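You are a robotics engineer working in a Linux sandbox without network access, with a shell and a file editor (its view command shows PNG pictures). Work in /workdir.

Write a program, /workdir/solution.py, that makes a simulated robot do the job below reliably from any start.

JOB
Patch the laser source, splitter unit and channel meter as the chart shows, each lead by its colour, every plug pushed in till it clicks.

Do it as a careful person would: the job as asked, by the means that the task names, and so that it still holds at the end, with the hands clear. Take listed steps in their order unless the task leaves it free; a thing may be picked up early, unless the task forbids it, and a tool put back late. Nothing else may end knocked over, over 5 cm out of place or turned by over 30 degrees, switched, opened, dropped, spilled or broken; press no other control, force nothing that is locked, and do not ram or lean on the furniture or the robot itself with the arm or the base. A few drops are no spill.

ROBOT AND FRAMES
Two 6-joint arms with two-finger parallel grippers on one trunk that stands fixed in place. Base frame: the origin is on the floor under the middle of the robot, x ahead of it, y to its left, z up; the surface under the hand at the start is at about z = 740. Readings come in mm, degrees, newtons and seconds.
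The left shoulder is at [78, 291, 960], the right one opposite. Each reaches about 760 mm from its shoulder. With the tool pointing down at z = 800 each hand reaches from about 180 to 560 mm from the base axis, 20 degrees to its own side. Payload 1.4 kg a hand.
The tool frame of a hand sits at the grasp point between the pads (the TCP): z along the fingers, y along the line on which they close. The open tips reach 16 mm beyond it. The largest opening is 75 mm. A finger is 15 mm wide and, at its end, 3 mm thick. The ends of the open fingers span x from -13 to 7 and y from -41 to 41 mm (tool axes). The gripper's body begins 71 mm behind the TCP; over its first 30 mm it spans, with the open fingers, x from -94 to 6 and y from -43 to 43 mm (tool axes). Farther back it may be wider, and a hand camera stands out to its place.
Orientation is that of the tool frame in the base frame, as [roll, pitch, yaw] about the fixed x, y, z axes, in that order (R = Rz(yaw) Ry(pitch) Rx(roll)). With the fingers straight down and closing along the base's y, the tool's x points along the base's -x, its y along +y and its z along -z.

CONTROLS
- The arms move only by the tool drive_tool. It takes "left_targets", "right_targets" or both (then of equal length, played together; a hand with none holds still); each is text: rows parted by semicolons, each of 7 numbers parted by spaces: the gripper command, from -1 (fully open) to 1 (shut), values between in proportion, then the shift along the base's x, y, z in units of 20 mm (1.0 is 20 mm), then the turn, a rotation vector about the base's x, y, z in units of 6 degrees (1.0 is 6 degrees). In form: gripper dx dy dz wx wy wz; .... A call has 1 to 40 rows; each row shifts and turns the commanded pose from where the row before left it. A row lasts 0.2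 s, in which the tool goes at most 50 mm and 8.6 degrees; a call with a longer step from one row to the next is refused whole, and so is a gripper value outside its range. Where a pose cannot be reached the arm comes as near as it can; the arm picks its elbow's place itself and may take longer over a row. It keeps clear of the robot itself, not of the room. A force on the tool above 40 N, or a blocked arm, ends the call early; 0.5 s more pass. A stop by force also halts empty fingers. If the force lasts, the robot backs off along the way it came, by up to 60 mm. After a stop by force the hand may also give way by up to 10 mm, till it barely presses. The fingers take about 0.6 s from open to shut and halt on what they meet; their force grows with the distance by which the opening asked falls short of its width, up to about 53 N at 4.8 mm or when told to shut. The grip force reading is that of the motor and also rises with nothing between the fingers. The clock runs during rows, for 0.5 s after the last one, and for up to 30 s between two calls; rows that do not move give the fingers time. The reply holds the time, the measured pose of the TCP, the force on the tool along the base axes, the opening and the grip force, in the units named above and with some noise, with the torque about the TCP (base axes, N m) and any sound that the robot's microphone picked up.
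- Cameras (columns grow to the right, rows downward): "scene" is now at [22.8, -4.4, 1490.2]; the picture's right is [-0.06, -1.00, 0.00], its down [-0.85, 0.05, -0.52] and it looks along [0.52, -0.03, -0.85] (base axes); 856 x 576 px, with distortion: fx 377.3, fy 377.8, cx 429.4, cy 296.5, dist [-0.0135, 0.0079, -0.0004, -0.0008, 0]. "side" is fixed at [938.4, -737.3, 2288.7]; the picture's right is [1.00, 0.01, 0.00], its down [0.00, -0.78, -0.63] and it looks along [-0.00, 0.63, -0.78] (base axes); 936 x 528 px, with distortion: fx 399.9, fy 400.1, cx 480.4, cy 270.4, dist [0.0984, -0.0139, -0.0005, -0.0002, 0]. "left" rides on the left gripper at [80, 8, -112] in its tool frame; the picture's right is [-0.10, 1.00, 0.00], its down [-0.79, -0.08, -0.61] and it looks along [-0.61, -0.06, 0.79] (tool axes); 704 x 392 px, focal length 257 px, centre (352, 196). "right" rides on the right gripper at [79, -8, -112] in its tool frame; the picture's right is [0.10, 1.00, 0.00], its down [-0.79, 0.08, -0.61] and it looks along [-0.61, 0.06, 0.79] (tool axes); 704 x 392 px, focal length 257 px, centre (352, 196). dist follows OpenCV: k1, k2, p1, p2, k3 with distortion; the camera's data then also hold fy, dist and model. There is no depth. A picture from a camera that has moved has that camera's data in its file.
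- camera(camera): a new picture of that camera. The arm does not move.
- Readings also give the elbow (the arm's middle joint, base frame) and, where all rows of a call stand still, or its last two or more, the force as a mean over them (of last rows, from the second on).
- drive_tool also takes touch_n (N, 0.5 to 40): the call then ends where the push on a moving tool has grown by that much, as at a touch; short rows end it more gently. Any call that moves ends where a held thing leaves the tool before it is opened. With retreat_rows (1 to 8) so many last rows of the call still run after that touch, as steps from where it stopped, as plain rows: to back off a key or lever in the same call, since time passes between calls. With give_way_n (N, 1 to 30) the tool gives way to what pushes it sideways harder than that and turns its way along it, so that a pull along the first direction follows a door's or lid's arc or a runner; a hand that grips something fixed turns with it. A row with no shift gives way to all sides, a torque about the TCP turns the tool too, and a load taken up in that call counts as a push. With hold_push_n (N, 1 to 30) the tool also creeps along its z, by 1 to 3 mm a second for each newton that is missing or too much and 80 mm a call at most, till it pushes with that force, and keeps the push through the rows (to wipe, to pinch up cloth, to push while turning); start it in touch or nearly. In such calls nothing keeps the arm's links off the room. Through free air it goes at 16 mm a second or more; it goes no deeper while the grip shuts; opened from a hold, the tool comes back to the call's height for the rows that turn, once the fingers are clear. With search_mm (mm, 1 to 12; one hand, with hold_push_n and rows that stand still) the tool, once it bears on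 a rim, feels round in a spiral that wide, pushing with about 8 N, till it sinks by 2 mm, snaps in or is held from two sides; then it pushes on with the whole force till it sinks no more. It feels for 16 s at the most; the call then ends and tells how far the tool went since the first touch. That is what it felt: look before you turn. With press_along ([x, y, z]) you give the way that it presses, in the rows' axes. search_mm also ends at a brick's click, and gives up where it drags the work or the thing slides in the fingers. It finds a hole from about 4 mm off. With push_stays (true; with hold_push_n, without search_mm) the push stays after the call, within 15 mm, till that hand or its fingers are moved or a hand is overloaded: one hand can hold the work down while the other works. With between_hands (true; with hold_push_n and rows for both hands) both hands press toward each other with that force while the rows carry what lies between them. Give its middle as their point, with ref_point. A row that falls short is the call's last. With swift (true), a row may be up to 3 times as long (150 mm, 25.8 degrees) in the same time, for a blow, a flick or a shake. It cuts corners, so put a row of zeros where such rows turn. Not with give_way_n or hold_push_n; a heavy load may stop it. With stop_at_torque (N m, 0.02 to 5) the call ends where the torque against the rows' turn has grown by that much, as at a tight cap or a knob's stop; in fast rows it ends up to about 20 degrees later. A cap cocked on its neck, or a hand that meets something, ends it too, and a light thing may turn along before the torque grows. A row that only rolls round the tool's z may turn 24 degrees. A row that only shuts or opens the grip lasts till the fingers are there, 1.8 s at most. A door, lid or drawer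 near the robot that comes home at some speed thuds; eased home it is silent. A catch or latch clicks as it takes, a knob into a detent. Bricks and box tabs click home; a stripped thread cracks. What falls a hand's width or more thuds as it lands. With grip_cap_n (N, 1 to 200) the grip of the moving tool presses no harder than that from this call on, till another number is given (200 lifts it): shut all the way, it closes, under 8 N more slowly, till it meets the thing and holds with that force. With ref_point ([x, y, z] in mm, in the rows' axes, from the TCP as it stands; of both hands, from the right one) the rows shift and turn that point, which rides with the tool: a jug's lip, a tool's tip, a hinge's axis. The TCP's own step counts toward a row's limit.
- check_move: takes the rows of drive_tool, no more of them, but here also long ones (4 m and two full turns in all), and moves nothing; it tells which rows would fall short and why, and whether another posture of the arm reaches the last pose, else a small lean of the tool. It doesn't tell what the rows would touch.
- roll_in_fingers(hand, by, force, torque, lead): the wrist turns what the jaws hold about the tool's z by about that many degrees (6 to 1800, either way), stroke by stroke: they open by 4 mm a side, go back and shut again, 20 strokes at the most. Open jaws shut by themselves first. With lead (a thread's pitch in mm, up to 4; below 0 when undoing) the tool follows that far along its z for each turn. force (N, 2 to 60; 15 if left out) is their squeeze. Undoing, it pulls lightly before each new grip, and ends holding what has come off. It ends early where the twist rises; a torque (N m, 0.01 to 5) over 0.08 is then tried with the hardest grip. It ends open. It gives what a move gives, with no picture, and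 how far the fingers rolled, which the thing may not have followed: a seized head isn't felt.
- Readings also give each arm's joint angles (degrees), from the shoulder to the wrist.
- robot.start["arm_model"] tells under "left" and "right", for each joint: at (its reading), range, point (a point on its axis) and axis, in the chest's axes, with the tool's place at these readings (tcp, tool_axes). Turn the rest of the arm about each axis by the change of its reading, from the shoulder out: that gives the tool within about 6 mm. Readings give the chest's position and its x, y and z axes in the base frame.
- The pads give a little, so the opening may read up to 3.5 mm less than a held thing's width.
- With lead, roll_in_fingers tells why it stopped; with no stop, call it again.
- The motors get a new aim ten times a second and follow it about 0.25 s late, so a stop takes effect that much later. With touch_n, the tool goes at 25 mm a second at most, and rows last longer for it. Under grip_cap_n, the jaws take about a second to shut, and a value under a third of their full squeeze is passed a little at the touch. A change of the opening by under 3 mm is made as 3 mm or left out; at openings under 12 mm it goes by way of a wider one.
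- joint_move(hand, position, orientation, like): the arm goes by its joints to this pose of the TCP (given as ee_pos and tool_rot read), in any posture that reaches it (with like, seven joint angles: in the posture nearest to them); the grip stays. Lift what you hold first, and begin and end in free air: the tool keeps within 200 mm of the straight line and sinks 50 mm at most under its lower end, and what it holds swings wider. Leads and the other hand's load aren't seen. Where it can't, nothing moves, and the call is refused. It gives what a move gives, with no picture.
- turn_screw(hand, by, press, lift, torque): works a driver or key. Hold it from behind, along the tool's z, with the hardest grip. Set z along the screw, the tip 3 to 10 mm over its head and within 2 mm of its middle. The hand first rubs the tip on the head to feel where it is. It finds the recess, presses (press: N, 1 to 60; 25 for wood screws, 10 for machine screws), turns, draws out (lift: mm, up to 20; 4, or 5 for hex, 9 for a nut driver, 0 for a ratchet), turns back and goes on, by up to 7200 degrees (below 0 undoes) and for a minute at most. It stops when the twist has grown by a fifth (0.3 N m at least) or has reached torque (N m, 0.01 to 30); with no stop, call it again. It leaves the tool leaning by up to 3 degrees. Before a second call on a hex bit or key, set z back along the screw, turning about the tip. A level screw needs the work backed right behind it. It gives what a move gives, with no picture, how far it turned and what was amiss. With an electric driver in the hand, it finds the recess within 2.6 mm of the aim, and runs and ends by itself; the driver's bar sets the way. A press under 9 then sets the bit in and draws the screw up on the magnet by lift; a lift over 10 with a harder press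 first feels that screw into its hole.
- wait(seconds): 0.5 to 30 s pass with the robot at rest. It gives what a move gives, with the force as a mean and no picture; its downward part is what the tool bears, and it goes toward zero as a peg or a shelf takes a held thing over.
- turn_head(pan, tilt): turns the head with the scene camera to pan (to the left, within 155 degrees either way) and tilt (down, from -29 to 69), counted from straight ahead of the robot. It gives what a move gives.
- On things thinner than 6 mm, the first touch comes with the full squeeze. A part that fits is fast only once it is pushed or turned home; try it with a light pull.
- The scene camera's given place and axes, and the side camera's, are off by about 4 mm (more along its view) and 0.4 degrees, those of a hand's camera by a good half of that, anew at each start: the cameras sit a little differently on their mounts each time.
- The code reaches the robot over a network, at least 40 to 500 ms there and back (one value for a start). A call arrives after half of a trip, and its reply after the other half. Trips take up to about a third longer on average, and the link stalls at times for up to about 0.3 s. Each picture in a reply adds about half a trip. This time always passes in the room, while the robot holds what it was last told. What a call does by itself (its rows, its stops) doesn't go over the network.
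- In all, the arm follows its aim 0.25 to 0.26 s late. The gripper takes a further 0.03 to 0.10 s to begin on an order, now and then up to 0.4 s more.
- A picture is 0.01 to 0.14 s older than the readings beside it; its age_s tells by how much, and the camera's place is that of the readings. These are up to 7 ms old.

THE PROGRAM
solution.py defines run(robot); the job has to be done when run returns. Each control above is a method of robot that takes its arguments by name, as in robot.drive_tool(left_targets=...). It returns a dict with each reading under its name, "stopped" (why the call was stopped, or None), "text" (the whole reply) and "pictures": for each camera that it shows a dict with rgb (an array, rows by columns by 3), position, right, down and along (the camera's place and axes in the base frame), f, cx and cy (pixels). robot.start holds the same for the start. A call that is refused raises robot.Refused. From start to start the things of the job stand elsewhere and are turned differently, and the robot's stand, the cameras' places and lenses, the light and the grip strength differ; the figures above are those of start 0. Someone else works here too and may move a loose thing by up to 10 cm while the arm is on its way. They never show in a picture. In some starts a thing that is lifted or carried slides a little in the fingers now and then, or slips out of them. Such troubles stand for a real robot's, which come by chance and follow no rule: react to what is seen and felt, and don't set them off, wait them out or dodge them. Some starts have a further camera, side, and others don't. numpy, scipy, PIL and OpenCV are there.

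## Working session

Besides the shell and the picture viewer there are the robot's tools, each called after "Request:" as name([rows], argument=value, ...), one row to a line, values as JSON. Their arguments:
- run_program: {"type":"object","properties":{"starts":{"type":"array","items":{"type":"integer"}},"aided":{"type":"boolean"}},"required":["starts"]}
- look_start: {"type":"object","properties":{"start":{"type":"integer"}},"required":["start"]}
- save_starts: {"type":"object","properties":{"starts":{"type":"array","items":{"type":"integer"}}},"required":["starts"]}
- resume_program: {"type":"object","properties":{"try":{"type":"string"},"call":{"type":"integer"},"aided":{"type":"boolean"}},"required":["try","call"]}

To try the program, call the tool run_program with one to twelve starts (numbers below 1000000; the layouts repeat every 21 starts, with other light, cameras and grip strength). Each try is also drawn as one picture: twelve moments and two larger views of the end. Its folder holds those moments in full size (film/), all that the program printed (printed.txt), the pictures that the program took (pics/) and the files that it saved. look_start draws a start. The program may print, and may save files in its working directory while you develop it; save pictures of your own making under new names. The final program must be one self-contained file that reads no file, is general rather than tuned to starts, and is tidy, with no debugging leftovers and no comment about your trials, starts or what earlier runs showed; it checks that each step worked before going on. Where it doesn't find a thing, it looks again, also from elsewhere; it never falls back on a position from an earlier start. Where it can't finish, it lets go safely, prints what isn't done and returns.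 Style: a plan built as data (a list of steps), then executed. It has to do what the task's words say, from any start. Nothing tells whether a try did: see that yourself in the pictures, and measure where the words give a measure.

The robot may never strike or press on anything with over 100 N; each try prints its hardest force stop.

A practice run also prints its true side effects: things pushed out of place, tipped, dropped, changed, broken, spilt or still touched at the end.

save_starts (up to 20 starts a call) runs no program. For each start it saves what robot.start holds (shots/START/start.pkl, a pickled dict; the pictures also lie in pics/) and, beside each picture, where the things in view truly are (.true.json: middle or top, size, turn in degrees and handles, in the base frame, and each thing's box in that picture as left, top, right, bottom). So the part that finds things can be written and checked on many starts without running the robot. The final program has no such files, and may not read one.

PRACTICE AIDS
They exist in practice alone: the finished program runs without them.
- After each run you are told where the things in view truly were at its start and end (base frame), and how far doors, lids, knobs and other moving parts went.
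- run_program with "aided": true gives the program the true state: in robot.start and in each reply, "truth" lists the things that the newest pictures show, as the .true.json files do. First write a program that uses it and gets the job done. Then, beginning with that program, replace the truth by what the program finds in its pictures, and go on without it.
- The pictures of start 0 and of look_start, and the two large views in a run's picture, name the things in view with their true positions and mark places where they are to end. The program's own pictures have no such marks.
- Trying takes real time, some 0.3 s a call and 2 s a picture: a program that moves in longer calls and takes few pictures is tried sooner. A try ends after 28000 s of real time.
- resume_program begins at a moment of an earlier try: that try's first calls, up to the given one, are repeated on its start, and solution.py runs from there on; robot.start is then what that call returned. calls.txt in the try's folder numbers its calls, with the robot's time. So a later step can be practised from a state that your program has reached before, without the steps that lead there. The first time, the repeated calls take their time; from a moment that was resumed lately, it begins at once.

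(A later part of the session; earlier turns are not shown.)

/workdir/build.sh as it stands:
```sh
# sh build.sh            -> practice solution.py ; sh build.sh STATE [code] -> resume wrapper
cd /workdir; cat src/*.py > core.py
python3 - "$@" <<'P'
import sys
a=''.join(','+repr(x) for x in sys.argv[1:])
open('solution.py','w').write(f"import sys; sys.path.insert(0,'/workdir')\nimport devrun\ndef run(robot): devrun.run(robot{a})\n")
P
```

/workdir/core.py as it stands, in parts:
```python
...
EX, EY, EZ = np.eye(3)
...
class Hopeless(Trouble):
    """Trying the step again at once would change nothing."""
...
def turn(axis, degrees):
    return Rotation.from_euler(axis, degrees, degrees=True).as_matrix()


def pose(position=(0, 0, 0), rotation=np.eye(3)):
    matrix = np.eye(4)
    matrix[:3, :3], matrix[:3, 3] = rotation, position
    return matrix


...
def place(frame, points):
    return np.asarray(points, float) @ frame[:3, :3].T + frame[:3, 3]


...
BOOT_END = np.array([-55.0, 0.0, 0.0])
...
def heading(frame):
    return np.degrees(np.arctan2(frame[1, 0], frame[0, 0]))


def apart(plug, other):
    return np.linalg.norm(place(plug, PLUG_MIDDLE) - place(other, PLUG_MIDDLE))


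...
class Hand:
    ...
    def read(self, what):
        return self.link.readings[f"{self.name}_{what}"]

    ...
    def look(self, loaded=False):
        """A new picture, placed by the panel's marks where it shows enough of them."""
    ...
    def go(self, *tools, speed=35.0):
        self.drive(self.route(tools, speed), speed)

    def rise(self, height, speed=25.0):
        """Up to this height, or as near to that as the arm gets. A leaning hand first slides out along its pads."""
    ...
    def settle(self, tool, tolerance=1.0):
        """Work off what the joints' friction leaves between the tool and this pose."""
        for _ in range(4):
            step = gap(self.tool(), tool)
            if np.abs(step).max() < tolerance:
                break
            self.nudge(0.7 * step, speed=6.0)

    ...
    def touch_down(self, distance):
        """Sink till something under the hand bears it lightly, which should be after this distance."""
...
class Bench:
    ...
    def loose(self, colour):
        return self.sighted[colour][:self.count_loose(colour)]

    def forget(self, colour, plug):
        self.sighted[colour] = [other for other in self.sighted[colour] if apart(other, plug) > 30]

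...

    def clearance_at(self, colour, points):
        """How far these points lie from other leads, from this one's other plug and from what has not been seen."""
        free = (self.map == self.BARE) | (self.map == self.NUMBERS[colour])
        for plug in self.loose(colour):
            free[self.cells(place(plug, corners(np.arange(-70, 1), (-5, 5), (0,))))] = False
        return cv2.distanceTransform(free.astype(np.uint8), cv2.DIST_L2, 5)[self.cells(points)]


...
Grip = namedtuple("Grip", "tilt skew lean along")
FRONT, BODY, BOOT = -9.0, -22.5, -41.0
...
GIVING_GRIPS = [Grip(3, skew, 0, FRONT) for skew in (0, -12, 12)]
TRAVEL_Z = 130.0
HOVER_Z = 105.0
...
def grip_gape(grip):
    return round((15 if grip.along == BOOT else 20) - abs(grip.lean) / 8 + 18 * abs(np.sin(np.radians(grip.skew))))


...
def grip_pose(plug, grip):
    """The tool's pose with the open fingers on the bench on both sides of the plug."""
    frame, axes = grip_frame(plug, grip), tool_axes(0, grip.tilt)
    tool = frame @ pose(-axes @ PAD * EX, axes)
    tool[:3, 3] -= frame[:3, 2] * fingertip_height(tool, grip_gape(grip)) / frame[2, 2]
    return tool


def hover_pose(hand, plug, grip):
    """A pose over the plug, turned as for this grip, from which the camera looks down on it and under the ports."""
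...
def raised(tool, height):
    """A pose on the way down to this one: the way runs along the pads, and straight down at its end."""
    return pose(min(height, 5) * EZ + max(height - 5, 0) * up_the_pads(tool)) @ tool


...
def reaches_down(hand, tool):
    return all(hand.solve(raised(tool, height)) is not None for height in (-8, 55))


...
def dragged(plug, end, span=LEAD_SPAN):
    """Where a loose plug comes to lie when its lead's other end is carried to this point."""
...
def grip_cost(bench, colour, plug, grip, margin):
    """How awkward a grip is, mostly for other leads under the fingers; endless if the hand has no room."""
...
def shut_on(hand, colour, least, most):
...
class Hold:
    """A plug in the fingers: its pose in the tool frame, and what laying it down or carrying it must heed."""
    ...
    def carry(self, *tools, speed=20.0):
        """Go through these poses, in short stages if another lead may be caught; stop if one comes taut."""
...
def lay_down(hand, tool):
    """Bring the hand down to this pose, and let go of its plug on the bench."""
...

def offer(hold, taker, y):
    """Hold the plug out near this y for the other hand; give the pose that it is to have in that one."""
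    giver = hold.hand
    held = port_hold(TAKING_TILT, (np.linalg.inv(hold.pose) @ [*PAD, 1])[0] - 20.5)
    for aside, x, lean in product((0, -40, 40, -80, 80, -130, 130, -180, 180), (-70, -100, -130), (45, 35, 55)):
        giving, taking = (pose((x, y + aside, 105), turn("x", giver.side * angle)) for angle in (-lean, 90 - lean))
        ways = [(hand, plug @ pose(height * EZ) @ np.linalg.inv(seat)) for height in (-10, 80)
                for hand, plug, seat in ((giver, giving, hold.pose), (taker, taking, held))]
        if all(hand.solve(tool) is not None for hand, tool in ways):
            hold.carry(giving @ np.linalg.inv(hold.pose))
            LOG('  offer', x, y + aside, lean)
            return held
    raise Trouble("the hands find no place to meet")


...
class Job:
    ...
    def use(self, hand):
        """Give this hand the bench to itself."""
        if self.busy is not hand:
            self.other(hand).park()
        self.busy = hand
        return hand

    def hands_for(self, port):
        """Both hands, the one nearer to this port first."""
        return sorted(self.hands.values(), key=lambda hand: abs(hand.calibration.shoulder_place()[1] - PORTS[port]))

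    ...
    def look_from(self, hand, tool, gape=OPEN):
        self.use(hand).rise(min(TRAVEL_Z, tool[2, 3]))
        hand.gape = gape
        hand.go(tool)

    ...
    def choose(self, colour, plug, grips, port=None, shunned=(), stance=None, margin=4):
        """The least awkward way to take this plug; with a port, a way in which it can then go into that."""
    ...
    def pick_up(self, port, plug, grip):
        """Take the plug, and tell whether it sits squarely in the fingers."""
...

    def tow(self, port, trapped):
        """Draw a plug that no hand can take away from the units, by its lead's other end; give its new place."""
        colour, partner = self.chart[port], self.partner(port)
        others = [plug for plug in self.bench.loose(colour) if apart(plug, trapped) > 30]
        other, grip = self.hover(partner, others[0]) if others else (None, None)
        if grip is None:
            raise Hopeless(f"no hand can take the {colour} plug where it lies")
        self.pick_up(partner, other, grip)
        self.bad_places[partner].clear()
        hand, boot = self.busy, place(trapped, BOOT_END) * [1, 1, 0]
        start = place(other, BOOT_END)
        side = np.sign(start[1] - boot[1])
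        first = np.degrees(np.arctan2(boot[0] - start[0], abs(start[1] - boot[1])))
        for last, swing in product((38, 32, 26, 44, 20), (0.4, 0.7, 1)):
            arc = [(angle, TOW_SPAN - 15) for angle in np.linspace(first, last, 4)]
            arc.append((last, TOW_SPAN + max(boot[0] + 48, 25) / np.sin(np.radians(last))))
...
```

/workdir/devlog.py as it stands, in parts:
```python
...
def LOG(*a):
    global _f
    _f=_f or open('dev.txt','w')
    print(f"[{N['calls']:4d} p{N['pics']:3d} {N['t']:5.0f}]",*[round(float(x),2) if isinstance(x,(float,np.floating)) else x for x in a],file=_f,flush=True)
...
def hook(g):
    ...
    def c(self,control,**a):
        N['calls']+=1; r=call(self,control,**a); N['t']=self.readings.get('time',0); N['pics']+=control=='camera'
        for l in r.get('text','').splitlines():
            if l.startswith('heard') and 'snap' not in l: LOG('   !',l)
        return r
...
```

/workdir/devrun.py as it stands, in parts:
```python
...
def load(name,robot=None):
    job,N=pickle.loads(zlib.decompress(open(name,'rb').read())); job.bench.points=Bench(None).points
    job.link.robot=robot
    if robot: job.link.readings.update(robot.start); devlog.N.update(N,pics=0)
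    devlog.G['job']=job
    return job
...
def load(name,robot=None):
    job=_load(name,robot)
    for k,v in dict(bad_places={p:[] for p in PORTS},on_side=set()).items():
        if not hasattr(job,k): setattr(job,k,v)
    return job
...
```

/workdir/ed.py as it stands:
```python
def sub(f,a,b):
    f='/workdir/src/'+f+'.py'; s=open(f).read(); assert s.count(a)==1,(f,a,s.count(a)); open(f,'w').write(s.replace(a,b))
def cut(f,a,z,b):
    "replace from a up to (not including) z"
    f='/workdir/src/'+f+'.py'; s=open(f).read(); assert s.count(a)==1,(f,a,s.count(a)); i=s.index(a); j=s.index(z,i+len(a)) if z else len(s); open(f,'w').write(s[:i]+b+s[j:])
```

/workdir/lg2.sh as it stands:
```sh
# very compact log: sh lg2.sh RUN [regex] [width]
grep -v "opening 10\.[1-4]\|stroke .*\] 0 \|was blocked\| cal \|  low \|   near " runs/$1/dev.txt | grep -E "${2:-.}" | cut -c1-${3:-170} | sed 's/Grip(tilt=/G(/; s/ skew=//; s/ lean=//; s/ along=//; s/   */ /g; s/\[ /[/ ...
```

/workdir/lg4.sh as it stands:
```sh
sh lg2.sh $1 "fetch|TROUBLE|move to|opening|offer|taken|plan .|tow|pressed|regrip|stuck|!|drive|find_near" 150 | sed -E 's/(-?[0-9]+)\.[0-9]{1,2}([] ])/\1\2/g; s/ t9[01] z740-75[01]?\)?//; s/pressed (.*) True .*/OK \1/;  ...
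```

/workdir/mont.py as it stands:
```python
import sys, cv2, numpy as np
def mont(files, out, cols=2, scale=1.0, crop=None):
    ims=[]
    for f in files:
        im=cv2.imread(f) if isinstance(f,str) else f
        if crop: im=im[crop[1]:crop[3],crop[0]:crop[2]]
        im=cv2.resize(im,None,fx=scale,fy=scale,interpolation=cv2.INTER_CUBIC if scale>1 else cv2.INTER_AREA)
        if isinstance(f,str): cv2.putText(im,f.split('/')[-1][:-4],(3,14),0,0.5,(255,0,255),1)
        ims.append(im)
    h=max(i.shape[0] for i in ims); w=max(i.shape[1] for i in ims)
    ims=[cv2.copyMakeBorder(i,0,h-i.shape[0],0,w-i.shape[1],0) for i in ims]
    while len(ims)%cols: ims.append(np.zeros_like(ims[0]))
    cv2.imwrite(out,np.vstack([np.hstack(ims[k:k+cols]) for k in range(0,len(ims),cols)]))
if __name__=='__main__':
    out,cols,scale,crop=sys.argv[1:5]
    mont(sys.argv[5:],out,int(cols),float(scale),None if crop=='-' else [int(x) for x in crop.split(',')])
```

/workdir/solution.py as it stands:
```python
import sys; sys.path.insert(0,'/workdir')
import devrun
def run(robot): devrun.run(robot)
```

```bash
cd /workdir && cat > e2.py <<'E'
from ed import *
sub('d_bench','''    def clearance_at(''','''    def lead_spots(self, colour, plug):
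        """Straight stretches of the lead near this plug, each as the pose of a plug whose boot would lie there."""
        cells = self.points[self.map == self.NUMBERS[colour]]
        spans = np.linalg.norm(cells - place(plug, BOOT_END), axis=1)
        spots = []
        for cell in cells[(spans > 15) & (spans < 170)][::20]:
            near = cells[np.linalg.norm(cells - cell, axis=1) < 9]
            _, spreads, axes = np.linalg.svd(near - near.mean(0), full_matrices=False)
            if len(near) > 20 and spreads[1] < 0.3 * spreads[0]:
                spots.append(pose(near.mean(0), turn("z", heading(axes.T))) @ pose(-BOOT * EX))
        return spots

    def clearance_at(''')
sub('e_grip','''TRAVEL_Z =''','''LEAD_GRIPS = [Grip(tilt, skew, 0, BOOT) for tilt, skew in product((20, 5), (0, 180))]
TRAVEL_Z =''')
sub('f_work','''def offer(''','''def pull_lead(hand, colour, tool, shift):
    """Pinch the lead that lies under this pose, and lay it down again so much farther on."""
    hand.go(raised(tool, 55))
    hand.go(raised(tool, 28), speed=20.0)
    hand.look()
    hand.settle(raised(tool, 13), 1.2)
    hand.touch_down(13)
    shut_on(hand, colour, 0.5, 6)
    hand.rise(35, speed=8.0)
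    Hold(hand, colour, np.eye(4), crowded=True).carry(raised(pose(shift) @ tool, 25))
    lay_down(hand, pose(shift) @ tool)


def offer(''')
sub('g_job','''    def tow(self, port, trapped):
        """Draw a plug that no hand can take away from the units, by its lead's other end; give its new place."""
''','''    def pull_out(self, port, trapped):
        """Draw a plug that no hand can take away from the units, by its lead; give its new place."""
        colour, boot = self.chart[port], place(trapped, BOOT_END)
        ways = []
        for spot in self.bench.lead_spots(colour, trapped):
            cost, hand, grip = self.choose(colour, spot, LEAD_GRIPS)
            start = place(spot, BOOT * EX)
            span = np.linalg.norm(start - boot)
            way = ((start - boot) / span - EX) * [1, 1, 0]
            shift = (boot - start) * [1, 1, 0] + way * (span + 80) / np.linalg.norm(way)
            if hand is not None and start[0] + shift[0] > -235 and reaches_down(hand, pose(shift) @ grip_pose(spot, grip)):
                tried = sum(apart(spot, old) < 15 for old, _ in self.bad_places[port])
                ways.append((cost + span / 25 + 9 * tried, hand, grip, spot, shift, span))
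        if not ways:
            raise Hopeless(f"no hand can take the {colour} plug where it lies")
        _, hand, grip, spot, shift, span = min(ways, key=lambda way: way[0])
        LOG('  pull', _, hand.name, grip, place(spot, BOOT * EX), heading(spot), shift, span)
        self.bad_places[port].append((spot, 15))
        self.look_from(hand, hover_pose(hand, spot, grip), grip_gape(grip))
        pull_lead(hand, colour, grip_pose(spot, grip), shift)
        self.bench.forget(colour, trapped)
        self.bench.sighted[colour].insert(0, dragged(trapped, place(spot, BOOT * EX) + shift, span))
        return self.bench.sighted[colour][0]

    def tow(self, port, trapped):
        """The same by the plug at the lead's other end, if that is still loose."""
''')
sub('g_job','''        if grip is None:
            raise Hopeless(f"no hand can take the {colour} plug where it lies")
        self.pick_up(partner''','''        if grip is None:
            return self.pull_out(port, trapped)
        self.pick_up(partner''')
s=open('devlog.py').read()
s=s.replace("        N['calls']+=1; r=","        if N['calls']>1600: raise RuntimeError('practice cap')\n        N['calls']+=1; r=")
open('devlog.py','w').write(s)
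E
python3 e2.py && sh build.sh && cat > t_pull.py <<'E'
import devrun,sys,time
from off import *
job=devrun.load('runs/051_start9/st_507.pkl')
core.LOG=lambda *a:print(*a)
job.look_from=lambda *a:None
core.pull_lead=lambda *a:None
t=time.time()
p=job.bench.loose('blue')[0]
for k in range(3):
    q=job.pull_out('1',p); print(q[:3,3],heading(q),time.time()-t)
E
python3 t_pull.py
```

```text
Traceback (most recent call last):
  File "/workdir/t_pull.py", line 10, in <module>
    q=job.pull_out('1',p); print(q[:3,3],heading(q),time.time()-t)
  File "/workdir/core.py", line 2046, in pull_out
    raise Hopeless(f"no hand can take the {colour} plug where it lies")
core.Hopeless: no hand can take the blue plug where it lies
```

```bash
cd /workdir && cat > t_pull2.py <<'E'
import devrun,sys,time
from off import *
job=devrun.load('runs/051_start9/st_507.pkl')
p=job.bench.loose('blue')[0]; boot=place(p,BOOT_END)
for spot in job.bench.lead_spots('blue',p):
    c=job.choose('blue',spot,LEAD_GRIPS); start=place(spot,BOOT*EX); span=np.linalg.norm(start-boot)
    way = ((start - boot) / span - EX) * [1, 1, 0]
    shift = (boot - start) * [1, 1, 0] + way * (span + 80) / np.linalg.norm(way)
    print(start,round(heading(spot)),round(c.cost,1),c.hand and c.hand.name,c.grip,round(span),start+shift,c.hand and reaches_down(c.hand,pose(shift)@grip_pose(spot,c.grip)))
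E
python3 t_pull2.py
```

```text
[-144.12  -95.48    2.  ] -115 13.6 left Grip(tilt=20, skew=0, lean=0, along=-41.0) 169 [-261.17  -71.11    2.  ] False
[-143.49  -94.47    2.  ] -116 14.0 left Grip(tilt=20, skew=0, lean=0, along=-41.0) 168 [-260.15  -70.49    2.  ] False
[-139.97  -87.22    2.  ] 62 7.9 left Grip(tilt=20, skew=180, lean=0, along=-41.0) 160 [-253.71  -65.86    2.  ] False
[-137.28  -82.51    2.  ] 60 8.2 left Grip(tilt=20, skew=180, lean=0, along=-41.0) 155 [-249.19  -62.93    2.  ] False
[-134.63  -78.14    2.  ] 57 8.0 left Grip(tilt=20, skew=180, lean=0, along=-41.0) 150 [-244.9   -60.23    2.  ] False
[-132.45  -75.03    2.  ] 56 8.7 left Grip(tilt=20, skew=180, lean=0, along=-41.0) 146 [-241.59  -58.38    2.  ] False
[-117.92  -54.87    2.  ] 50 5.6 left Grip(tilt=20, skew=0, lean=0, along=-41.0) 122 [-219.93  -46.33    2.  ] False
[-114.45  -51.35    2.  ] 44 3.4 left Grip(tilt=20, skew=0, lean=0, along=-41.0) 117 [-215.36  -44.46    2.  ] False
[-110.56  -47.95    2.  ] 38 3.0 left Grip(tilt=20, skew=0, lean=0, along=-41.0) 112 [-210.46  -42.83    2.  ] False
[-106.79  -45.32    2.  ] 32 3.7 left Grip(tilt=20, skew=0, lean=0, along=-41.0) 107 [-206.01  -41.82    2.  ] False
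[-102.97  -43.36    2.  ] 25 4.1 left Grip(tilt=5, skew=180, lean=0, along=-41.0) 103 [-201.8   -41.43    2.  ] False
[-98.31 -41.69   2.  ] 17 6.9 left Grip(tilt=20, skew=0, lean=0, along=-41.0) 99 [-196.98  -41.63    2.  ] False
[-93.93 -40.52   2.  ] 11 9.8 left Grip(tilt=20, skew=0, lean=0, along=-41.0) 95 [-192.62  -42.25    2.  ] False
[-83.11 -38.62   2.  ] 10 15.7 left Grip(tilt=20, skew=0, lean=0, along=-41.0) 87 [-182.33  -45.06    2.  ] False
[-71.47 -35.49   2.  ] 23 inf None None 79 [-170.74  -47.99    2.  ] None
[-68.45 -34.14   2.  ] 25 inf None None 76 [-167.45  -48.45    2.  ] None
[-34.96 -10.11   2.  ] 37 inf None None 44 [-122.96  -53.76    2.  ] None
[-32.    -7.68   2.  ] 39 inf None None 42 [-118.23  -55.11    2.  ] None
[-29.43  -5.47   2.  ] 41 inf None None 40 [-113.9   -56.43    2.  ] None
[-27.35  -3.66   2.  ] 42 inf None None 39 [-110.26  -57.63    2.  ] None
[-24.72  -1.16   2.  ] 45 inf None None 37 [-105.31  -59.25    2.  ] None
```

```bash
cd /workdir && cat > e3.py <<'E'
from ed import *
cut('g_job','''        colour, boot = self.chart[port], place(trapped, BOOT_END)
        ways = []''','''    def tow(''','''        colour, boot = self.chart[port], place(trapped, BOOT_END)
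        ways = []
        for spot, grip in product(self.bench.lead_spots(colour, trapped), LEAD_GRIPS):
            start = place(spot, BOOT * EX)
            span = np.linalg.norm(start - boot)
            tried = sum(apart(spot, old) < 15 for old, _ in self.bad_places[port])
            cost = grip_cost(self.bench, colour, spot, grip, 4) + span / 25 + 9 * tried
            for angle, pull in product(range(-60, 61, 15), (80, 55)):
                shift = (boot - start) * [1, 1, 0] - turn("z", angle) @ EX * (span + pull)
                if cost < np.inf and start[0] + shift[0] > -235:
                    ways.append((cost + abs(angle) / 30 + np.linalg.norm(shift) / 40 - pull / 10, spot, grip, shift, span))
        for (_, spot, grip, shift, span), hand in product(sorted(ways, key=lambda way: way[0]), self.hands_for(port)):
            tool, hover = grip_pose(spot, grip), None
            if reaches_down(hand, pose(shift) @ tool) and reaches_down(hand, tool):
                LOG('  pull', _, hand.name, grip, place(spot, BOOT * EX), heading(spot), shift, span)
                self.bad_places[port].append((spot, 15))
                self.use(hand).rise(TRAVEL_Z)
                pull_lead(hand, colour, grip, tool, shift)
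                self.bench.sighted[colour].insert(0, dragged(trapped, place(spot, BOOT * EX) + shift, span))
                return self.bench.sighted[colour][0]
        raise Hopeless(f"no hand can take the {colour} plug where it lies")

''')
sub('g_job',"tool, hover = grip_pose(spot, grip), None","tool = grip_pose(spot, grip)")
sub('g_job',"""                self.use(hand).rise(TRAVEL_Z)
                pull_lead(hand, colour, grip, tool, shift)
""","""                self.look_from(hand, raised(tool, 85), grip_gape(grip))
                pull_lead(hand, colour, tool, shift)
                self.bench.forget(colour, trapped)
""")
sub('f_work','''    hand.go(raised(tool, 55))
    hand.go(raised(tool, 28), speed=20.0)
    hand.look()
''','''    hand.go(raised(tool, 28), speed=20.0)
    hand.look()
''')
E
python3 e3.py && sh build.sh && python3 t_pull.py
```

```text
  pull 2.992869303329684 left Grip(tilt=20, skew=0, lean=0, along=-41.0) [-110.56  -47.95    2.  ] 37.51300257277997 [-59.92 -53.4    0.  ] 111.57333044231518
[-42.2    1.75   4.83] 26.105491563939413 0.31821441650390625
  pull 6.9458740691038106 left Grip(tilt=20, skew=0, lean=0, along=-41.0) [-98.31 -41.69   2.  ] 16.74634911163395 [-26.11 -79.03   0.  ] 98.79435335258488
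[-31.73  -1.24   4.83] 38.077043794019545 0.8354947566986084
  pull 9.558426654118232 left Grip(tilt=20, skew=180, lean=0, along=-41.0) [-134.63  -78.14    2.  ] 56.97763280176152 [-63.1  -50.45   0.  ] 150.108529307388
[-42.2    1.75   4.83] 26.105491563939413 1.0847434997558594
```

Request:
run_program(starts=[30,39,28,24,33,25], aided=true)

```text
start 30: the program ran to its end; ended at 871 s after 650 calls; force stops 0; side effects: none; picture: runs/052_start30/film.png
truly, at the start (base frame, mm): red test lead middle [313.0, -97.0, 742.0]; red test plug middle [287.0, 130.0, 745.0], turned 7.0 degrees; red test plug middle [340.0, -324.0, 745.0], turned -173.0 degrees; yellow test lead middle [262.0, 99.0, 742.0]; yellow test plug middle [286.0, 326.0, 745.0], turned -6.0 degrees; yellow test plug middle [238.0, -128.0, 745.0], turned 174.0 degrees; blue test lead middle [332.0, 41.0, 742.0]; blue test plug middle [341.0, 269.0, 745.0], turned -3.0 degrees; blue test plug middle [326.0, -188.0, 746.0], turned 178.0 degrees; green test lead middle [360.0, 133.0, 742.0]; green test plug middle [363.0, 361.0, 745.0], turned -1.0 degrees; green test plug middle [358.0, -96.0, 745.0], turned 179.0 degrees; orange test lead middle [390.0, -34.0, 742.0]; orange test plug middle [408.0, 194.0, 745.0], turned -5.0 degrees; orange test plug middle [372.0, -262.0, 745.0], turned 175.0 degrees
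truly, at the end (base frame, mm): red test lead middle [332.0, -88.0, 760.0]; red test plug middle [438.0, -1.0, 782.0], turned -90.0 degrees; red test plug middle [438.0, -109.0, 782.0], turned -90.0 degrees; yellow test lead middle [326.0, 160.0, 760.0]; yellow test plug middle [438.0, 235.0, 782.0], turned -90.0 degrees; yellow test plug middle [438.0, 151.0, 782.0], turned -90.0 degrees; blue test lead middle [335.0, -8.0, 758.0]; blue test plug middle [438.0, 113.0, 782.0], turned -90.0 degrees; blue test plug middle [438.0, -147.0, 782.0], turned -90.0 degrees; green test lead middle [340.0, -90.0, 758.0]; green test plug middle [438.0, 37.0, 782.0], turned -90.0 degrees; green test plug middle [438.0, -185.0, 782.0], turned -89.0 degrees; orange test lead middle [369.0, -22.0, 756.0]; orange test plug middle [438.0, 75.0, 782.0], turned 90.0 degrees; orange test plug middle [438.0, -71.0, 782.0], turned -90.0 degrees; splice deck middle [310.0, -690.0, 746.0], turned -93.0 degrees
port 2: the orange plug lies on its narrow side
All ten plugs are home.

start 39: the program ran to its end; ended at 1214 s after 968 calls; force stops 1, the hardest at 40 N; side effects: none; picture: runs/052_start39/film.png
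truly, at the start (base frame, mm): red test lead middle [288.0, -61.0, 742.0]; red test plug middle [282.0, 167.0, 745.0], turned 1.0 degrees; red test plug middle [293.0, -290.0, 745.0], turned -179.0 degrees; yellow test lead middle [328.0, 99.0, 742.0]; yellow test plug middle [344.0, 327.0, 745.0], turned -5.0 degrees; yellow test plug middle [313.0, -129.0, 745.0], turned 176.0 degrees; blue test lead middle [332.0, 22.0, 743.0]; blue test plug middle [331.0, 249.0, 745.0], turned -2.0 degrees; blue test plug middle [331.0, -207.0, 745.0], turned 180.0 degrees; green test lead middle [433.0, 85.0, 742.0]; green test plug middle [436.0, 314.0, 745.0], turned -1.0 degrees; green test plug middle [431.0, -143.0, 745.0], turned 180.0 degrees; orange test lead middle [431.0, -1.0, 742.0]; orange test plug middle [404.0, 226.0, 745.0], turned 7.0 degrees; orange test plug middle [458.0, -228.0, 745.0], turned -173.0 degrees
truly, at the end (base frame, mm): red test lead middle [321.0, -50.0, 759.0]; red test plug middle [438.0, -1.0, 782.0], turned -90.0 degrees; red test plug middle [438.0, -109.0, 782.0], turned -90.0 degrees; yellow test lead middle [337.0, 156.0, 762.0]; yellow test plug middle [438.0, 235.0, 782.0], turned -90.0 degrees; yellow test plug middle [438.0, 151.0, 782.0], turned -90.0 degrees; blue test lead middle [350.0, -7.0, 755.0]; blue test plug middle [438.0, 113.0, 782.0], turned -90.0 degrees; blue test plug middle [438.0, -147.0, 782.0], turned -90.0 degrees; green test lead middle [360.0, -28.0, 762.0]; green test plug middle [438.0, 37.0, 782.0], turned -90.0 degrees; green test plug middle [438.0, -185.0, 782.0], turned 90.0 degrees; orange test lead middle [339.0, 10.0, 759.0]; orange test plug middle [438.0, 75.0, 782.0], turned -90.0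 degrees; orange test plug middle [438.0, -71.0, 782.0], turned -90.0 degrees; splice deck middle [310.0, -690.0, 746.0], turned -93.0 degrees
port OUT: the yellow plug lies on its narrow side
port OUT: the yellow plug lies on its broad side
port OUT: the left arm stopped: stopped in row 1 (left hand): the force on the tool passed its limit at 40 N (the readings are from after the stop); the commanded pose is now the measured one
All ten plugs are home.

start 28: the program ran to its end; ended at 1192 s after 857 calls; force stops 0; side effects: none; picture: runs/052_start28/film.png
truly, at the start (base frame, mm): red test lead middle [283.0, 41.0, 742.0]; red test plug middle [286.0, 269.0, 745.0], turned -1.0 degrees; red test plug middle [280.0, -188.0, 745.0], turned 179.0 degrees; yellow test lead middle [404.0, 95.0, 743.0]; yellow test plug middle [456.0, 316.0, 745.0], turned -11.0 degrees; yellow test plug middle [348.0, -126.0, 745.0], turned 169.0 degrees; blue test lead middle [352.0, 144.0, 743.0]; blue test plug middle [311.0, 368.0, 745.0], turned 11.0 degrees; blue test plug middle [395.0, -79.0, 745.0], turned -172.0 degrees; green test lead middle [434.0, 133.0, 742.0]; green test plug middle [389.0, 357.0, 745.0], turned 11.0 degrees; green test plug middle [476.0, -91.0, 745.0], turned -171.0 degrees; orange test lead middle [496.0, -67.0, 742.0]; orange test plug middle [511.0, 161.0, 745.0], turned -4.0 degrees; orange test plug middle [481.0, -295.0, 745.0], turned 176.0 degrees
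truly, at the end (base frame, mm): red test lead middle [379.0, -17.0, 760.0]; red test plug middle [488.0, -1.0, 782.0], turned -90.0 degrees; red test plug middle [488.0, -109.0, 782.0], turned -90.0 degrees; yellow test lead middle [406.0, 175.0, 757.0]; yellow test plug middle [488.0, 235.0, 782.0], turned -90.0 degrees; yellow test plug middle [488.0, 151.0, 782.0], turned -90.0 degrees; blue test lead middle [412.0, 13.0, 763.0]; blue test plug middle [488.0, 113.0, 782.0], turned -90.0 degrees; blue test plug middle [488.0, -147.0, 782.0], turned -90.0 degrees; green test lead middle [417.0, -27.0, 761.0]; green test plug middle [488.0, 37.0, 782.0], turned -90.0 degrees; green test plug middle [488.0, -184.0, 782.0], turned -91.0 degrees; orange test lead middle [417.0, -59.0, 761.0]; orange test plug middle [488.0, 75.0, 782.0], turned -90.0 degrees; orange test plug middle [488.0, -71.0, 783.0], turned -90.0 degrees; splice deck middle [360.0, -690.0, 746.0], turned -93.0 degrees
port OUT: the yellow plug lies on its narrow side
port OUT: the yellow plug lies on its broad side
All ten plugs are home.

start 24: the program ran to its end; ended at 1032 s after 676 calls; force stops 0; side effects: none; picture: runs/052_start24/film.png
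truly, at the start (base frame, mm): red test lead middle [298.0, -13.0, 742.0]; red test plug middle [284.0, 216.0, 745.0], turned 3.0 degrees; red test plug middle [311.0, -241.0, 745.0], turned -177.0 degrees; yellow test lead middle [353.0, 8.0, 742.0]; yellow test plug middle [360.0, 237.0, 745.0], turned -2.0 degrees; yellow test plug middle [346.0, -220.0, 745.0], turned 178.0 degrees; blue test lead middle [439.0, -109.0, 742.0]; blue test plug middle [409.0, 117.0, 748.0], turned 6.0 degrees; blue test plug middle [472.0, -335.0, 745.0], turned -171.0 degrees; green test lead middle [395.0, -19.0, 742.0]; green test plug middle [406.0, 208.0, 745.0], turned -2.0 degrees; green test plug middle [388.0, -246.0, 745.0], turned 178.0 degrees; orange test lead middle [402.0, 62.0, 744.0]; orange test plug middle [416.0, 287.0, 745.0], turned -2.0 degrees; orange test plug middle [401.0, -162.0, 745.0], turned 180.0 degrees
truly, at the end (base frame, mm): red test lead middle [375.0, -41.0, 758.0]; red test plug middle [488.0, -1.0, 782.0], turned -90.0 degrees; red test plug middle [488.0, -109.0, 782.0], turned -90.0 degrees; yellow test lead middle [377.0, 158.0, 759.0]; yellow test plug middle [488.0, 235.0, 782.0], turned -90.0 degrees; yellow test plug middle [488.0, 151.0, 782.0], turned -90.0 degrees; blue test lead middle [412.0, -45.0, 757.0]; blue test plug middle [488.0, 113.0, 782.0], turned -90.0 degrees; blue test plug middle [488.0, -147.0, 782.0], turned -90.0 degrees; green test lead middle [394.0, -45.0, 757.0]; green test plug middle [488.0, 37.0, 782.0], turned -90.0 degrees; green test plug middle [488.0, -185.0, 782.0], turned -90.0 degrees; orange test lead middle [404.0, 37.0, 757.0]; orange test plug middle [488.0, 75.0, 782.0], turned -90.0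 degrees; orange test plug middle [488.0, -71.0, 782.0], turned -90.0 degrees; splice deck middle [360.0, -690.0, 746.0], turned -93.0 degrees
port A: the grip on the orange plug is 10.1 mm wide
port OUT: the yellow plug lies on its narrow side
port OUT: the yellow plug lies on its broad side
port B: the red plug lies on its narrow side
port B: the red plug lies on its broad side
All ten plugs are home.

start 33: the program ran to its end; ended at 1029 s after 654 calls; force stops 1, the hardest at 40 N; side effects: none; picture: runs/052_start33/film.png
truly, at the start (base frame, mm): red test lead middle [320.0, -6.0, 742.0]; red test plug middle [295.0, 222.0, 745.0], turned 6.0 degrees; red test plug middle [344.0, -233.0, 745.0], turned -174.0 degrees; yellow test lead middle [351.0, 214.0, 742.0]; yellow test plug middle [364.0, 442.0, 745.0], turned -3.0 degrees; yellow test plug middle [337.0, -14.0, 745.0], turned 177.0 degrees; blue test lead middle [420.0, 183.0, 742.0]; blue test plug middle [442.0, 411.0, 745.0], turned -6.0 degrees; blue test plug middle [398.0, -44.0, 745.0], turned 174.0 degrees; green test lead middle [474.0, 187.0, 742.0]; green test plug middle [474.0, 415.0, 745.0], turned 0.0 degrees; green test plug middle [474.0, -42.0, 745.0], turned 180.0 degrees; orange test lead middle [446.0, -12.0, 742.0]; orange test plug middle [465.0, 216.0, 745.0], turned -5.0 degrees; orange test plug middle [429.0, -240.0, 745.0], turned 175.0 degrees
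truly, at the end (base frame, mm): red test lead middle [371.0, -5.0, 762.0]; red test plug middle [488.0, 49.0, 782.0], turned -90.0 degrees; red test plug middle [488.0, -59.0, 782.0], turned -90.0 degrees; yellow test lead middle [394.0, 239.0, 757.0]; yellow test plug middle [488.0, 285.0, 782.0], turned -90.0 degrees; yellow test plug middle [488.0, 201.0, 782.0], turned -90.0 degrees; blue test lead middle [404.0, 62.0, 757.0]; blue test plug middle [488.0, 163.0, 782.0], turned -90.0 degrees; blue test plug middle [488.0, -97.0, 782.0], turned -90.0 degrees; green test lead middle [410.0, -7.0, 759.0]; green test plug middle [488.0, 87.0, 782.0], turned -90.0 degrees; green test plug middle [488.0, -135.0, 783.0], turned -90.0 degrees; orange test lead middle [425.0, 10.0, 756.0]; orange test plug middle [488.0, 125.0, 782.0], turned -90.0 degrees; orange test plug middle [488.0, -21.0, 782.0], turned -90.0 degrees; splice deck middle [360.0, -640.0, 746.0], turned -93.0 degrees
port OUT: the yellow plug lies on its narrow side
port OUT: the yellow plug lies on its broad side
All ten plugs are home.

start 25: the program ran to its end; ended at 948 s after 690 calls; force stops 0; side effects: none; picture: runs/052_start25/film.png
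truly, at the start (base frame, mm): red test lead middle [327.0, 4.0, 742.0]; red test plug middle [271.0, 225.0, 745.0], turned 14.0 degrees; red test plug middle [383.0, -218.0, 745.0], turned -166.0 degrees; yellow test lead middle [270.0, 170.0, 742.0]; yellow test plug middle [294.0, 397.0, 745.0], turned -6.0 degrees; yellow test plug middle [245.0, -58.0, 745.0], turned 174.0 degrees; blue test lead middle [438.0, 34.0, 743.0]; blue test plug middle [423.0, 261.0, 745.0], turned 1.0 degrees; blue test plug middle [449.0, -193.0, 745.0], turned -177.0 degrees; green test lead middle [444.0, 249.0, 742.0]; green test plug middle [463.0, 476.0, 745.0], turned -4.0 degrees; green test plug middle [427.0, 22.0, 745.0], turned 178.0 degrees; orange test lead middle [389.0, 166.0, 742.0]; orange test plug middle [368.0, 393.0, 745.0], turned 5.0 degrees; orange test plug middle [410.0, -62.0, 745.0], turned -175.0 degrees
truly, at the end (base frame, mm): red test lead middle [359.0, 70.0, 764.0]; red test plug middle [438.0, -9.0, 783.0], turned -90.0 degrees; red test plug middle [438.0, 99.0, 782.0], turned -90.0 degrees; yellow test lead middle [377.0, 211.0, 776.0]; yellow test plug middle [438.0, 334.0, 782.0], turned -88.0 degrees; yellow test plug middle [438.0, 250.0, 782.0], turned -89.0 degrees; blue test lead middle [360.0, 55.0, 757.0]; blue test plug middle [438.0, 213.0, 782.0], turned -90.0 degrees; blue test plug middle [438.0, -47.0, 782.0], turned -90.0 degrees; green test lead middle [383.0, 60.0, 757.0]; green test plug middle [438.0, 137.0, 782.0], turned -90.0 degrees; green test plug middle [438.0, -85.0, 782.0], turned 90.0 degrees; orange test lead middle [373.0, 140.0, 752.0]; orange test plug middle [438.0, 175.0, 782.0], turned -90.0 degrees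; orange test plug middle [438.0, 29.0, 782.0], turned -90.0 degrees; splice deck middle [310.0, -590.0, 746.0], turned -93.0 degrees
port D: the green plug lies on its narrow side
port IN: the left arm stopped: stopped in row 9 (left hand): the arm was blocked; the commanded pose is now the measured one
port B: a taut lead holds the red plug back
All ten plugs are home.
```

```bash
cd /workdir; for r in runs/052_*; do sh lg2.sh $(basename $r) 'lifted' 120 | sed "s|^|$(basename $r) |"; done; sh lg4.sh 052_start39 | cut -c1-150 | grep -v "OK\|find_near" | tail -32; sh lg2.sh 052_start33 'TROUBLE|stroke|pressed' 150 | grep -v "pressed . True" | tail -12; grep -n "stop" runs/052_start33/calls.txt | head
```

```text
052_start24 [62 p 24 89] lifted 1.5 [-0.3 0.01 0.7 -0.03 0.15 -0.17]
052_start25 [85 p 28 110] lifted 2.32 [0.29 0.56 1.85 0.05 -0.11 -0.06]
052_start25 [200 p 50 266] lifted 2.4 [-0.41 0.19 2.1 0. -0. -0.]
052_start30 [228 p 60 314] lifted 4.0 [-0.2 -0.57 4.01 -0.22 0.35 -0.1]
052_start30 [255 p 63 342] lifted 4.0 [-0.61 -0.57 3.22 0.06 -0.06 -0.04]
500 p110 opening 8.9
500 p110 move to [-207 355 4] 100 0.0
512 p111 fetch yellow OUT [-200 338 4] 105 left G(35,0,0,-22.5) 0 T(262 386 746 y1062)
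528 p114 opening 8.9
528 p114 move to [-208 355 4] 105 0.0
540 p115 fetch yellow OUT [-202 342 4] 106 left G(35,0,0,-22.5) 0 T(260 390 746 y60 t92 z739-752)
550 p117 opening 8.9
550 p117 move to [-82 355 4] 85 0.0
564 p118 fetch yellow OUT [-81 350 4] 85 left G(35,0,0,-22.5) 0 T(371 397 746 y19 t92 z739-752)
574 p120 opening 8.9
574 p120 move to [-42 355 4] 84 0.0
586 p121 fetch yellow OUT [-42 346 4] 80 left G(35,0,0,-22.5) 0 T(407 394 746 y-10 t92 z739-752)
603 p124 opening 8.9
603 p124 move to [-61 327 4] 80 0.0
616 p125 fetch blue 1 [-129 203 4] 99 left G(30,-12,0,-22.5) 1 T(330 253 745 y99
696 p148 fetch red B [-162 -381 4] -90 right G(35,0,0,-22.5) 0 T(293 -280 745 y-90
754 p162 fetch blue C [-128 -288 4] -93 left G(40,0,0,-22.5) 0 T(331 -186 745 y-92
804 p175 plan OUT(-61,328)
808 p176 fetch yellow OUT [-64 321 4] 98 left G(35,0,0,-22.5) 0 T(394 370 746 y72
826 p179 opening 8.9
826 p179 move to [-116 355 4] 97 0.0
839 p180 fetch yellow OUT [-114 349 4] 94 left G(35,0,0,-22.5) 0 T(342 396 746 y22 t92 z739-752)
855 p183 opening 8.9
855 p183 move to [-165 355 4] 93 0.0
868 p184 fetch yellow OUT [-162 347 5] 94 left G(35,0,0,-22.5) 0 T(295 394 747 y91 t91 z739-755)
878 p186 TROUBLE OUT the yellow plug lies on its broad side
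883 p187 fetch yellow OUT [-158 345 4] 93 left G(35,0,0,-22.5) 0 T(298 394 745 y93
892 p189 TROUBLE OUT the left arm stopped: stopped in row 1 (left hand): the force on the tool passed its limit at 40 N (the readings are fro
897 p190 fetch yellow OUT [-160 344 4] 93 left G(20,180,0,-41.0) 2 T(297 393 745 y93
906 p192 opening 5.6
906 p192 move to [-195 313 4] 93 -0.0
917 p193 fetch yellow OUT [-193 317 4] 95 left G(35,0,0,-22.5) 0 T(264 364 745 y94
[358 p 83 579] stroke 16 [9.7 1.13 0.31] 1 T(488 49 782 y0 t90 z777-787)
[395 p 92 633] stroke 12 [9.56 0.4 0.43] 1 T(488 -21 782 y0 t90 z777-787)
[396 p 92 636] stroke 16 [8.87 1.77 -0.08] 1 T(488 -21 782 y0 t90 z777-787)
[434 p101 691] stroke 12 [10.03 0.84 0.19] 1 T(488 -59 782 y0 t90 z777-787)
[435 p101 695] stroke 16 [10.07 0.55 -0.38] 1 T(488 -59 782 y0 t90 z777-787)
[474 p110 760] stroke 22 [8.74 -0.13 0.21] 1 T(488 163 782 y0 t90 z777-787)
[475 p110 763] stroke 26 [8.92 1.21 0.74] 1 T(488 163 782 y0 t89 z777-788)
[495 p114 792] TROUBLE OUT the yellow plug lies on its narrow side
[585 p127 926] TROUBLE OUT the yellow plug lies on its broad side
[639 p141 997] stroke 12 [8.86 0.72 0.18] 1 T(488 285 782 y0 t90 z777-787)
[640 p141 1002] stroke 16 [9.32 0.36 0.06] 1 T(488 285 782 y0 t90 z777-787)
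[640 p141 1002] pressed OUT True [9.32 0.36 0.06] T(488 285 782 y0 t90 z777-787)
```

```bash
cd /workdir && for s in 39 28 24 33; do echo == $s; sh lg4.sh 052_start$s | cut -c1-130 | grep -v "find_near\|opening" | awk '/fetch/{f=($0~/OUT/)} f' | head -14; done
```

```text
== 39
368 p90 fetch yellow OUT [-125 267 4] 96 left G(35,0,0,-22.5) 0 T(333 315 746 y62)
377 p92 TROUBLE OUT the yellow plug lies on its narrow side
382 p93 fetch yellow OUT [-124 267 4] 95 left G(35,0,0,-22.5) 0 T(333 315 746 y5 t92 z739-752)
399 p96 move to [-125 313 4] 95 0.0
411 p97 fetch yellow OUT [-122 307 4] 93 left G(35,0,0,-22.5) 0 T(335 354 746 y3 t92 z739-752)
427 p100 move to [-124 355 4] 92 0.0
439 p101 fetch yellow OUT [-119 330 4] 91 left G(35,0,0,-22.5) 0 T(336 377 746 y61 t92 z739-753)
448 p103 move to [-160 354 4] 110 0.0
460 p104 fetch yellow OUT [-145 330 4] 98 left G(35,0,0,-22.5) 0 T(314 378 746 y982)
471 p106 move to [-176 355 4] 97 0.0
483 p107 fetch yellow OUT [-168 333 4] 100 left G(35,0,0,-22.5) 0 T(291 382 746 y1002)
500 p110 move to [-207 355 4] 100 0.0
512 p111 fetch yellow OUT [-200 338 4] 105 left G(35,0,0,-22.5) 0 T(262 386 746 y1062)
528 p114 move to [-208 355 4] 105 0.0
== 28
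467 p115 fetch yellow OUT [-58 254 4] 79 left G(35,0,0,-22.5) 0 T(442 302 746 y-10
477 p117 TROUBLE OUT the yellow plug lies on its narrow side
482 p118 fetch yellow OUT [-58 254 4] 79 left G(35,0,0,-22.5) 0 T(443 302 746 y-11
492 p120 move to [-90 271 4] 78 0.0
504 p121 fetch yellow OUT [-89 266 4] 78 left G(35,0,0,-22.5) 0 T(410 314 746 y78
522 p124 move to [-79 313 4] 77 0.0
534 p125 fetch yellow OUT [-81 305 4] 82 left G(35,0,0,-22.5) 0 T(421 352 746 y-8 t92 z739-752)
544 p127 move to [-71 355 4] 81 0.0
556 p128 fetch yellow OUT [-71 346 4] 84 left G(35,0,0,-22.5) 0 T(431 392 746 y-2 t92 z739-753)
566 p130 move to [-118 355 4] 103 0.0
578 p131 fetch yellow OUT [-112 346 4] 98 left G(35,0,0,-22.5) 0 T(398 393 746 y8 t92 z739-752)
595 p134 move to [-156 355 4] 97 0.0
607 p135 fetch yellow OUT [-153 344 4] 98 left G(35,0,0,-22.5) 0 T(357 390 746 y9 t92 z739-752)
616 p137 move to [-196 355 4] 98 0.0
== 24
355 p83 fetch yellow OUT [-157 177 4] 91 left G(35,-12,0,-22.5) 1 T(348 226 746 y69
365 p85 TROUBLE OUT the yellow plug lies on its narrow side
370 p86 fetch yellow OUT [-154 176 4] 81 left G(35,180,0,-22.5) 0 T(348 225 746 y252)
380 p88 move to [-151 215 4] 81 -0.0
391 p89 fetch yellow OUT [-148 219 4] 82 left G(35,0,0,-22.5) 0 T(352 267 746 y802)
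400 p91 move to [-141 271 4] 80 0.0
412 p92 fetch yellow OUT [-136 263 5] 81 left G(35,0,0,-22.5) 0 T(365 310 747 y815)
421 p94 TROUBLE OUT the yellow plug lies on its broad side
426 p95 fetch yellow OUT [-130 260 4] 80 left G(35,0,0,-22.5) 0 T(370 310 745 y80
466 p105 OK OUT
== 33
480 p111 fetch yellow OUT [-151 335 4] 90 left G(35,0,0,-22.5) 0 T(353 431 746 y65
495 p114 TROUBLE OUT the yellow plug lies on its narrow side
500 p115 fetch yellow OUT [-150 335 4] 90 left G(35,0,0,-22.5) 0 T(354 431 746 y31
510 p117 move to [-113 342. 4] 89 0.0
522 p118 fetch yellow OUT [-113 341 4] 90 left G(35,0,0,-22.5) 0 T(391 437 746 y90
539 p121 move to [-74 356. 4] 91 0.0
552 p122 fetch yellow OUT [-72 352 4] 88 left G(35,0,0,-22.5) 0 T(430 448 746 y87
562 p124 move to [-189 355 4] 107 0.0
575 p125 fetch yellow OUT [-189 355 5] 124 left G(35,0,0,-22.5) 0 T(330 456 747 y1235)
585 p127 TROUBLE OUT the yellow plug lies on its broad side
590 p128 fetch yellow OUT [-184 357 4] 123 left G(35,0,0,-22.5) 0 T(334 458 745 y123
640 p141 OK OUT
```

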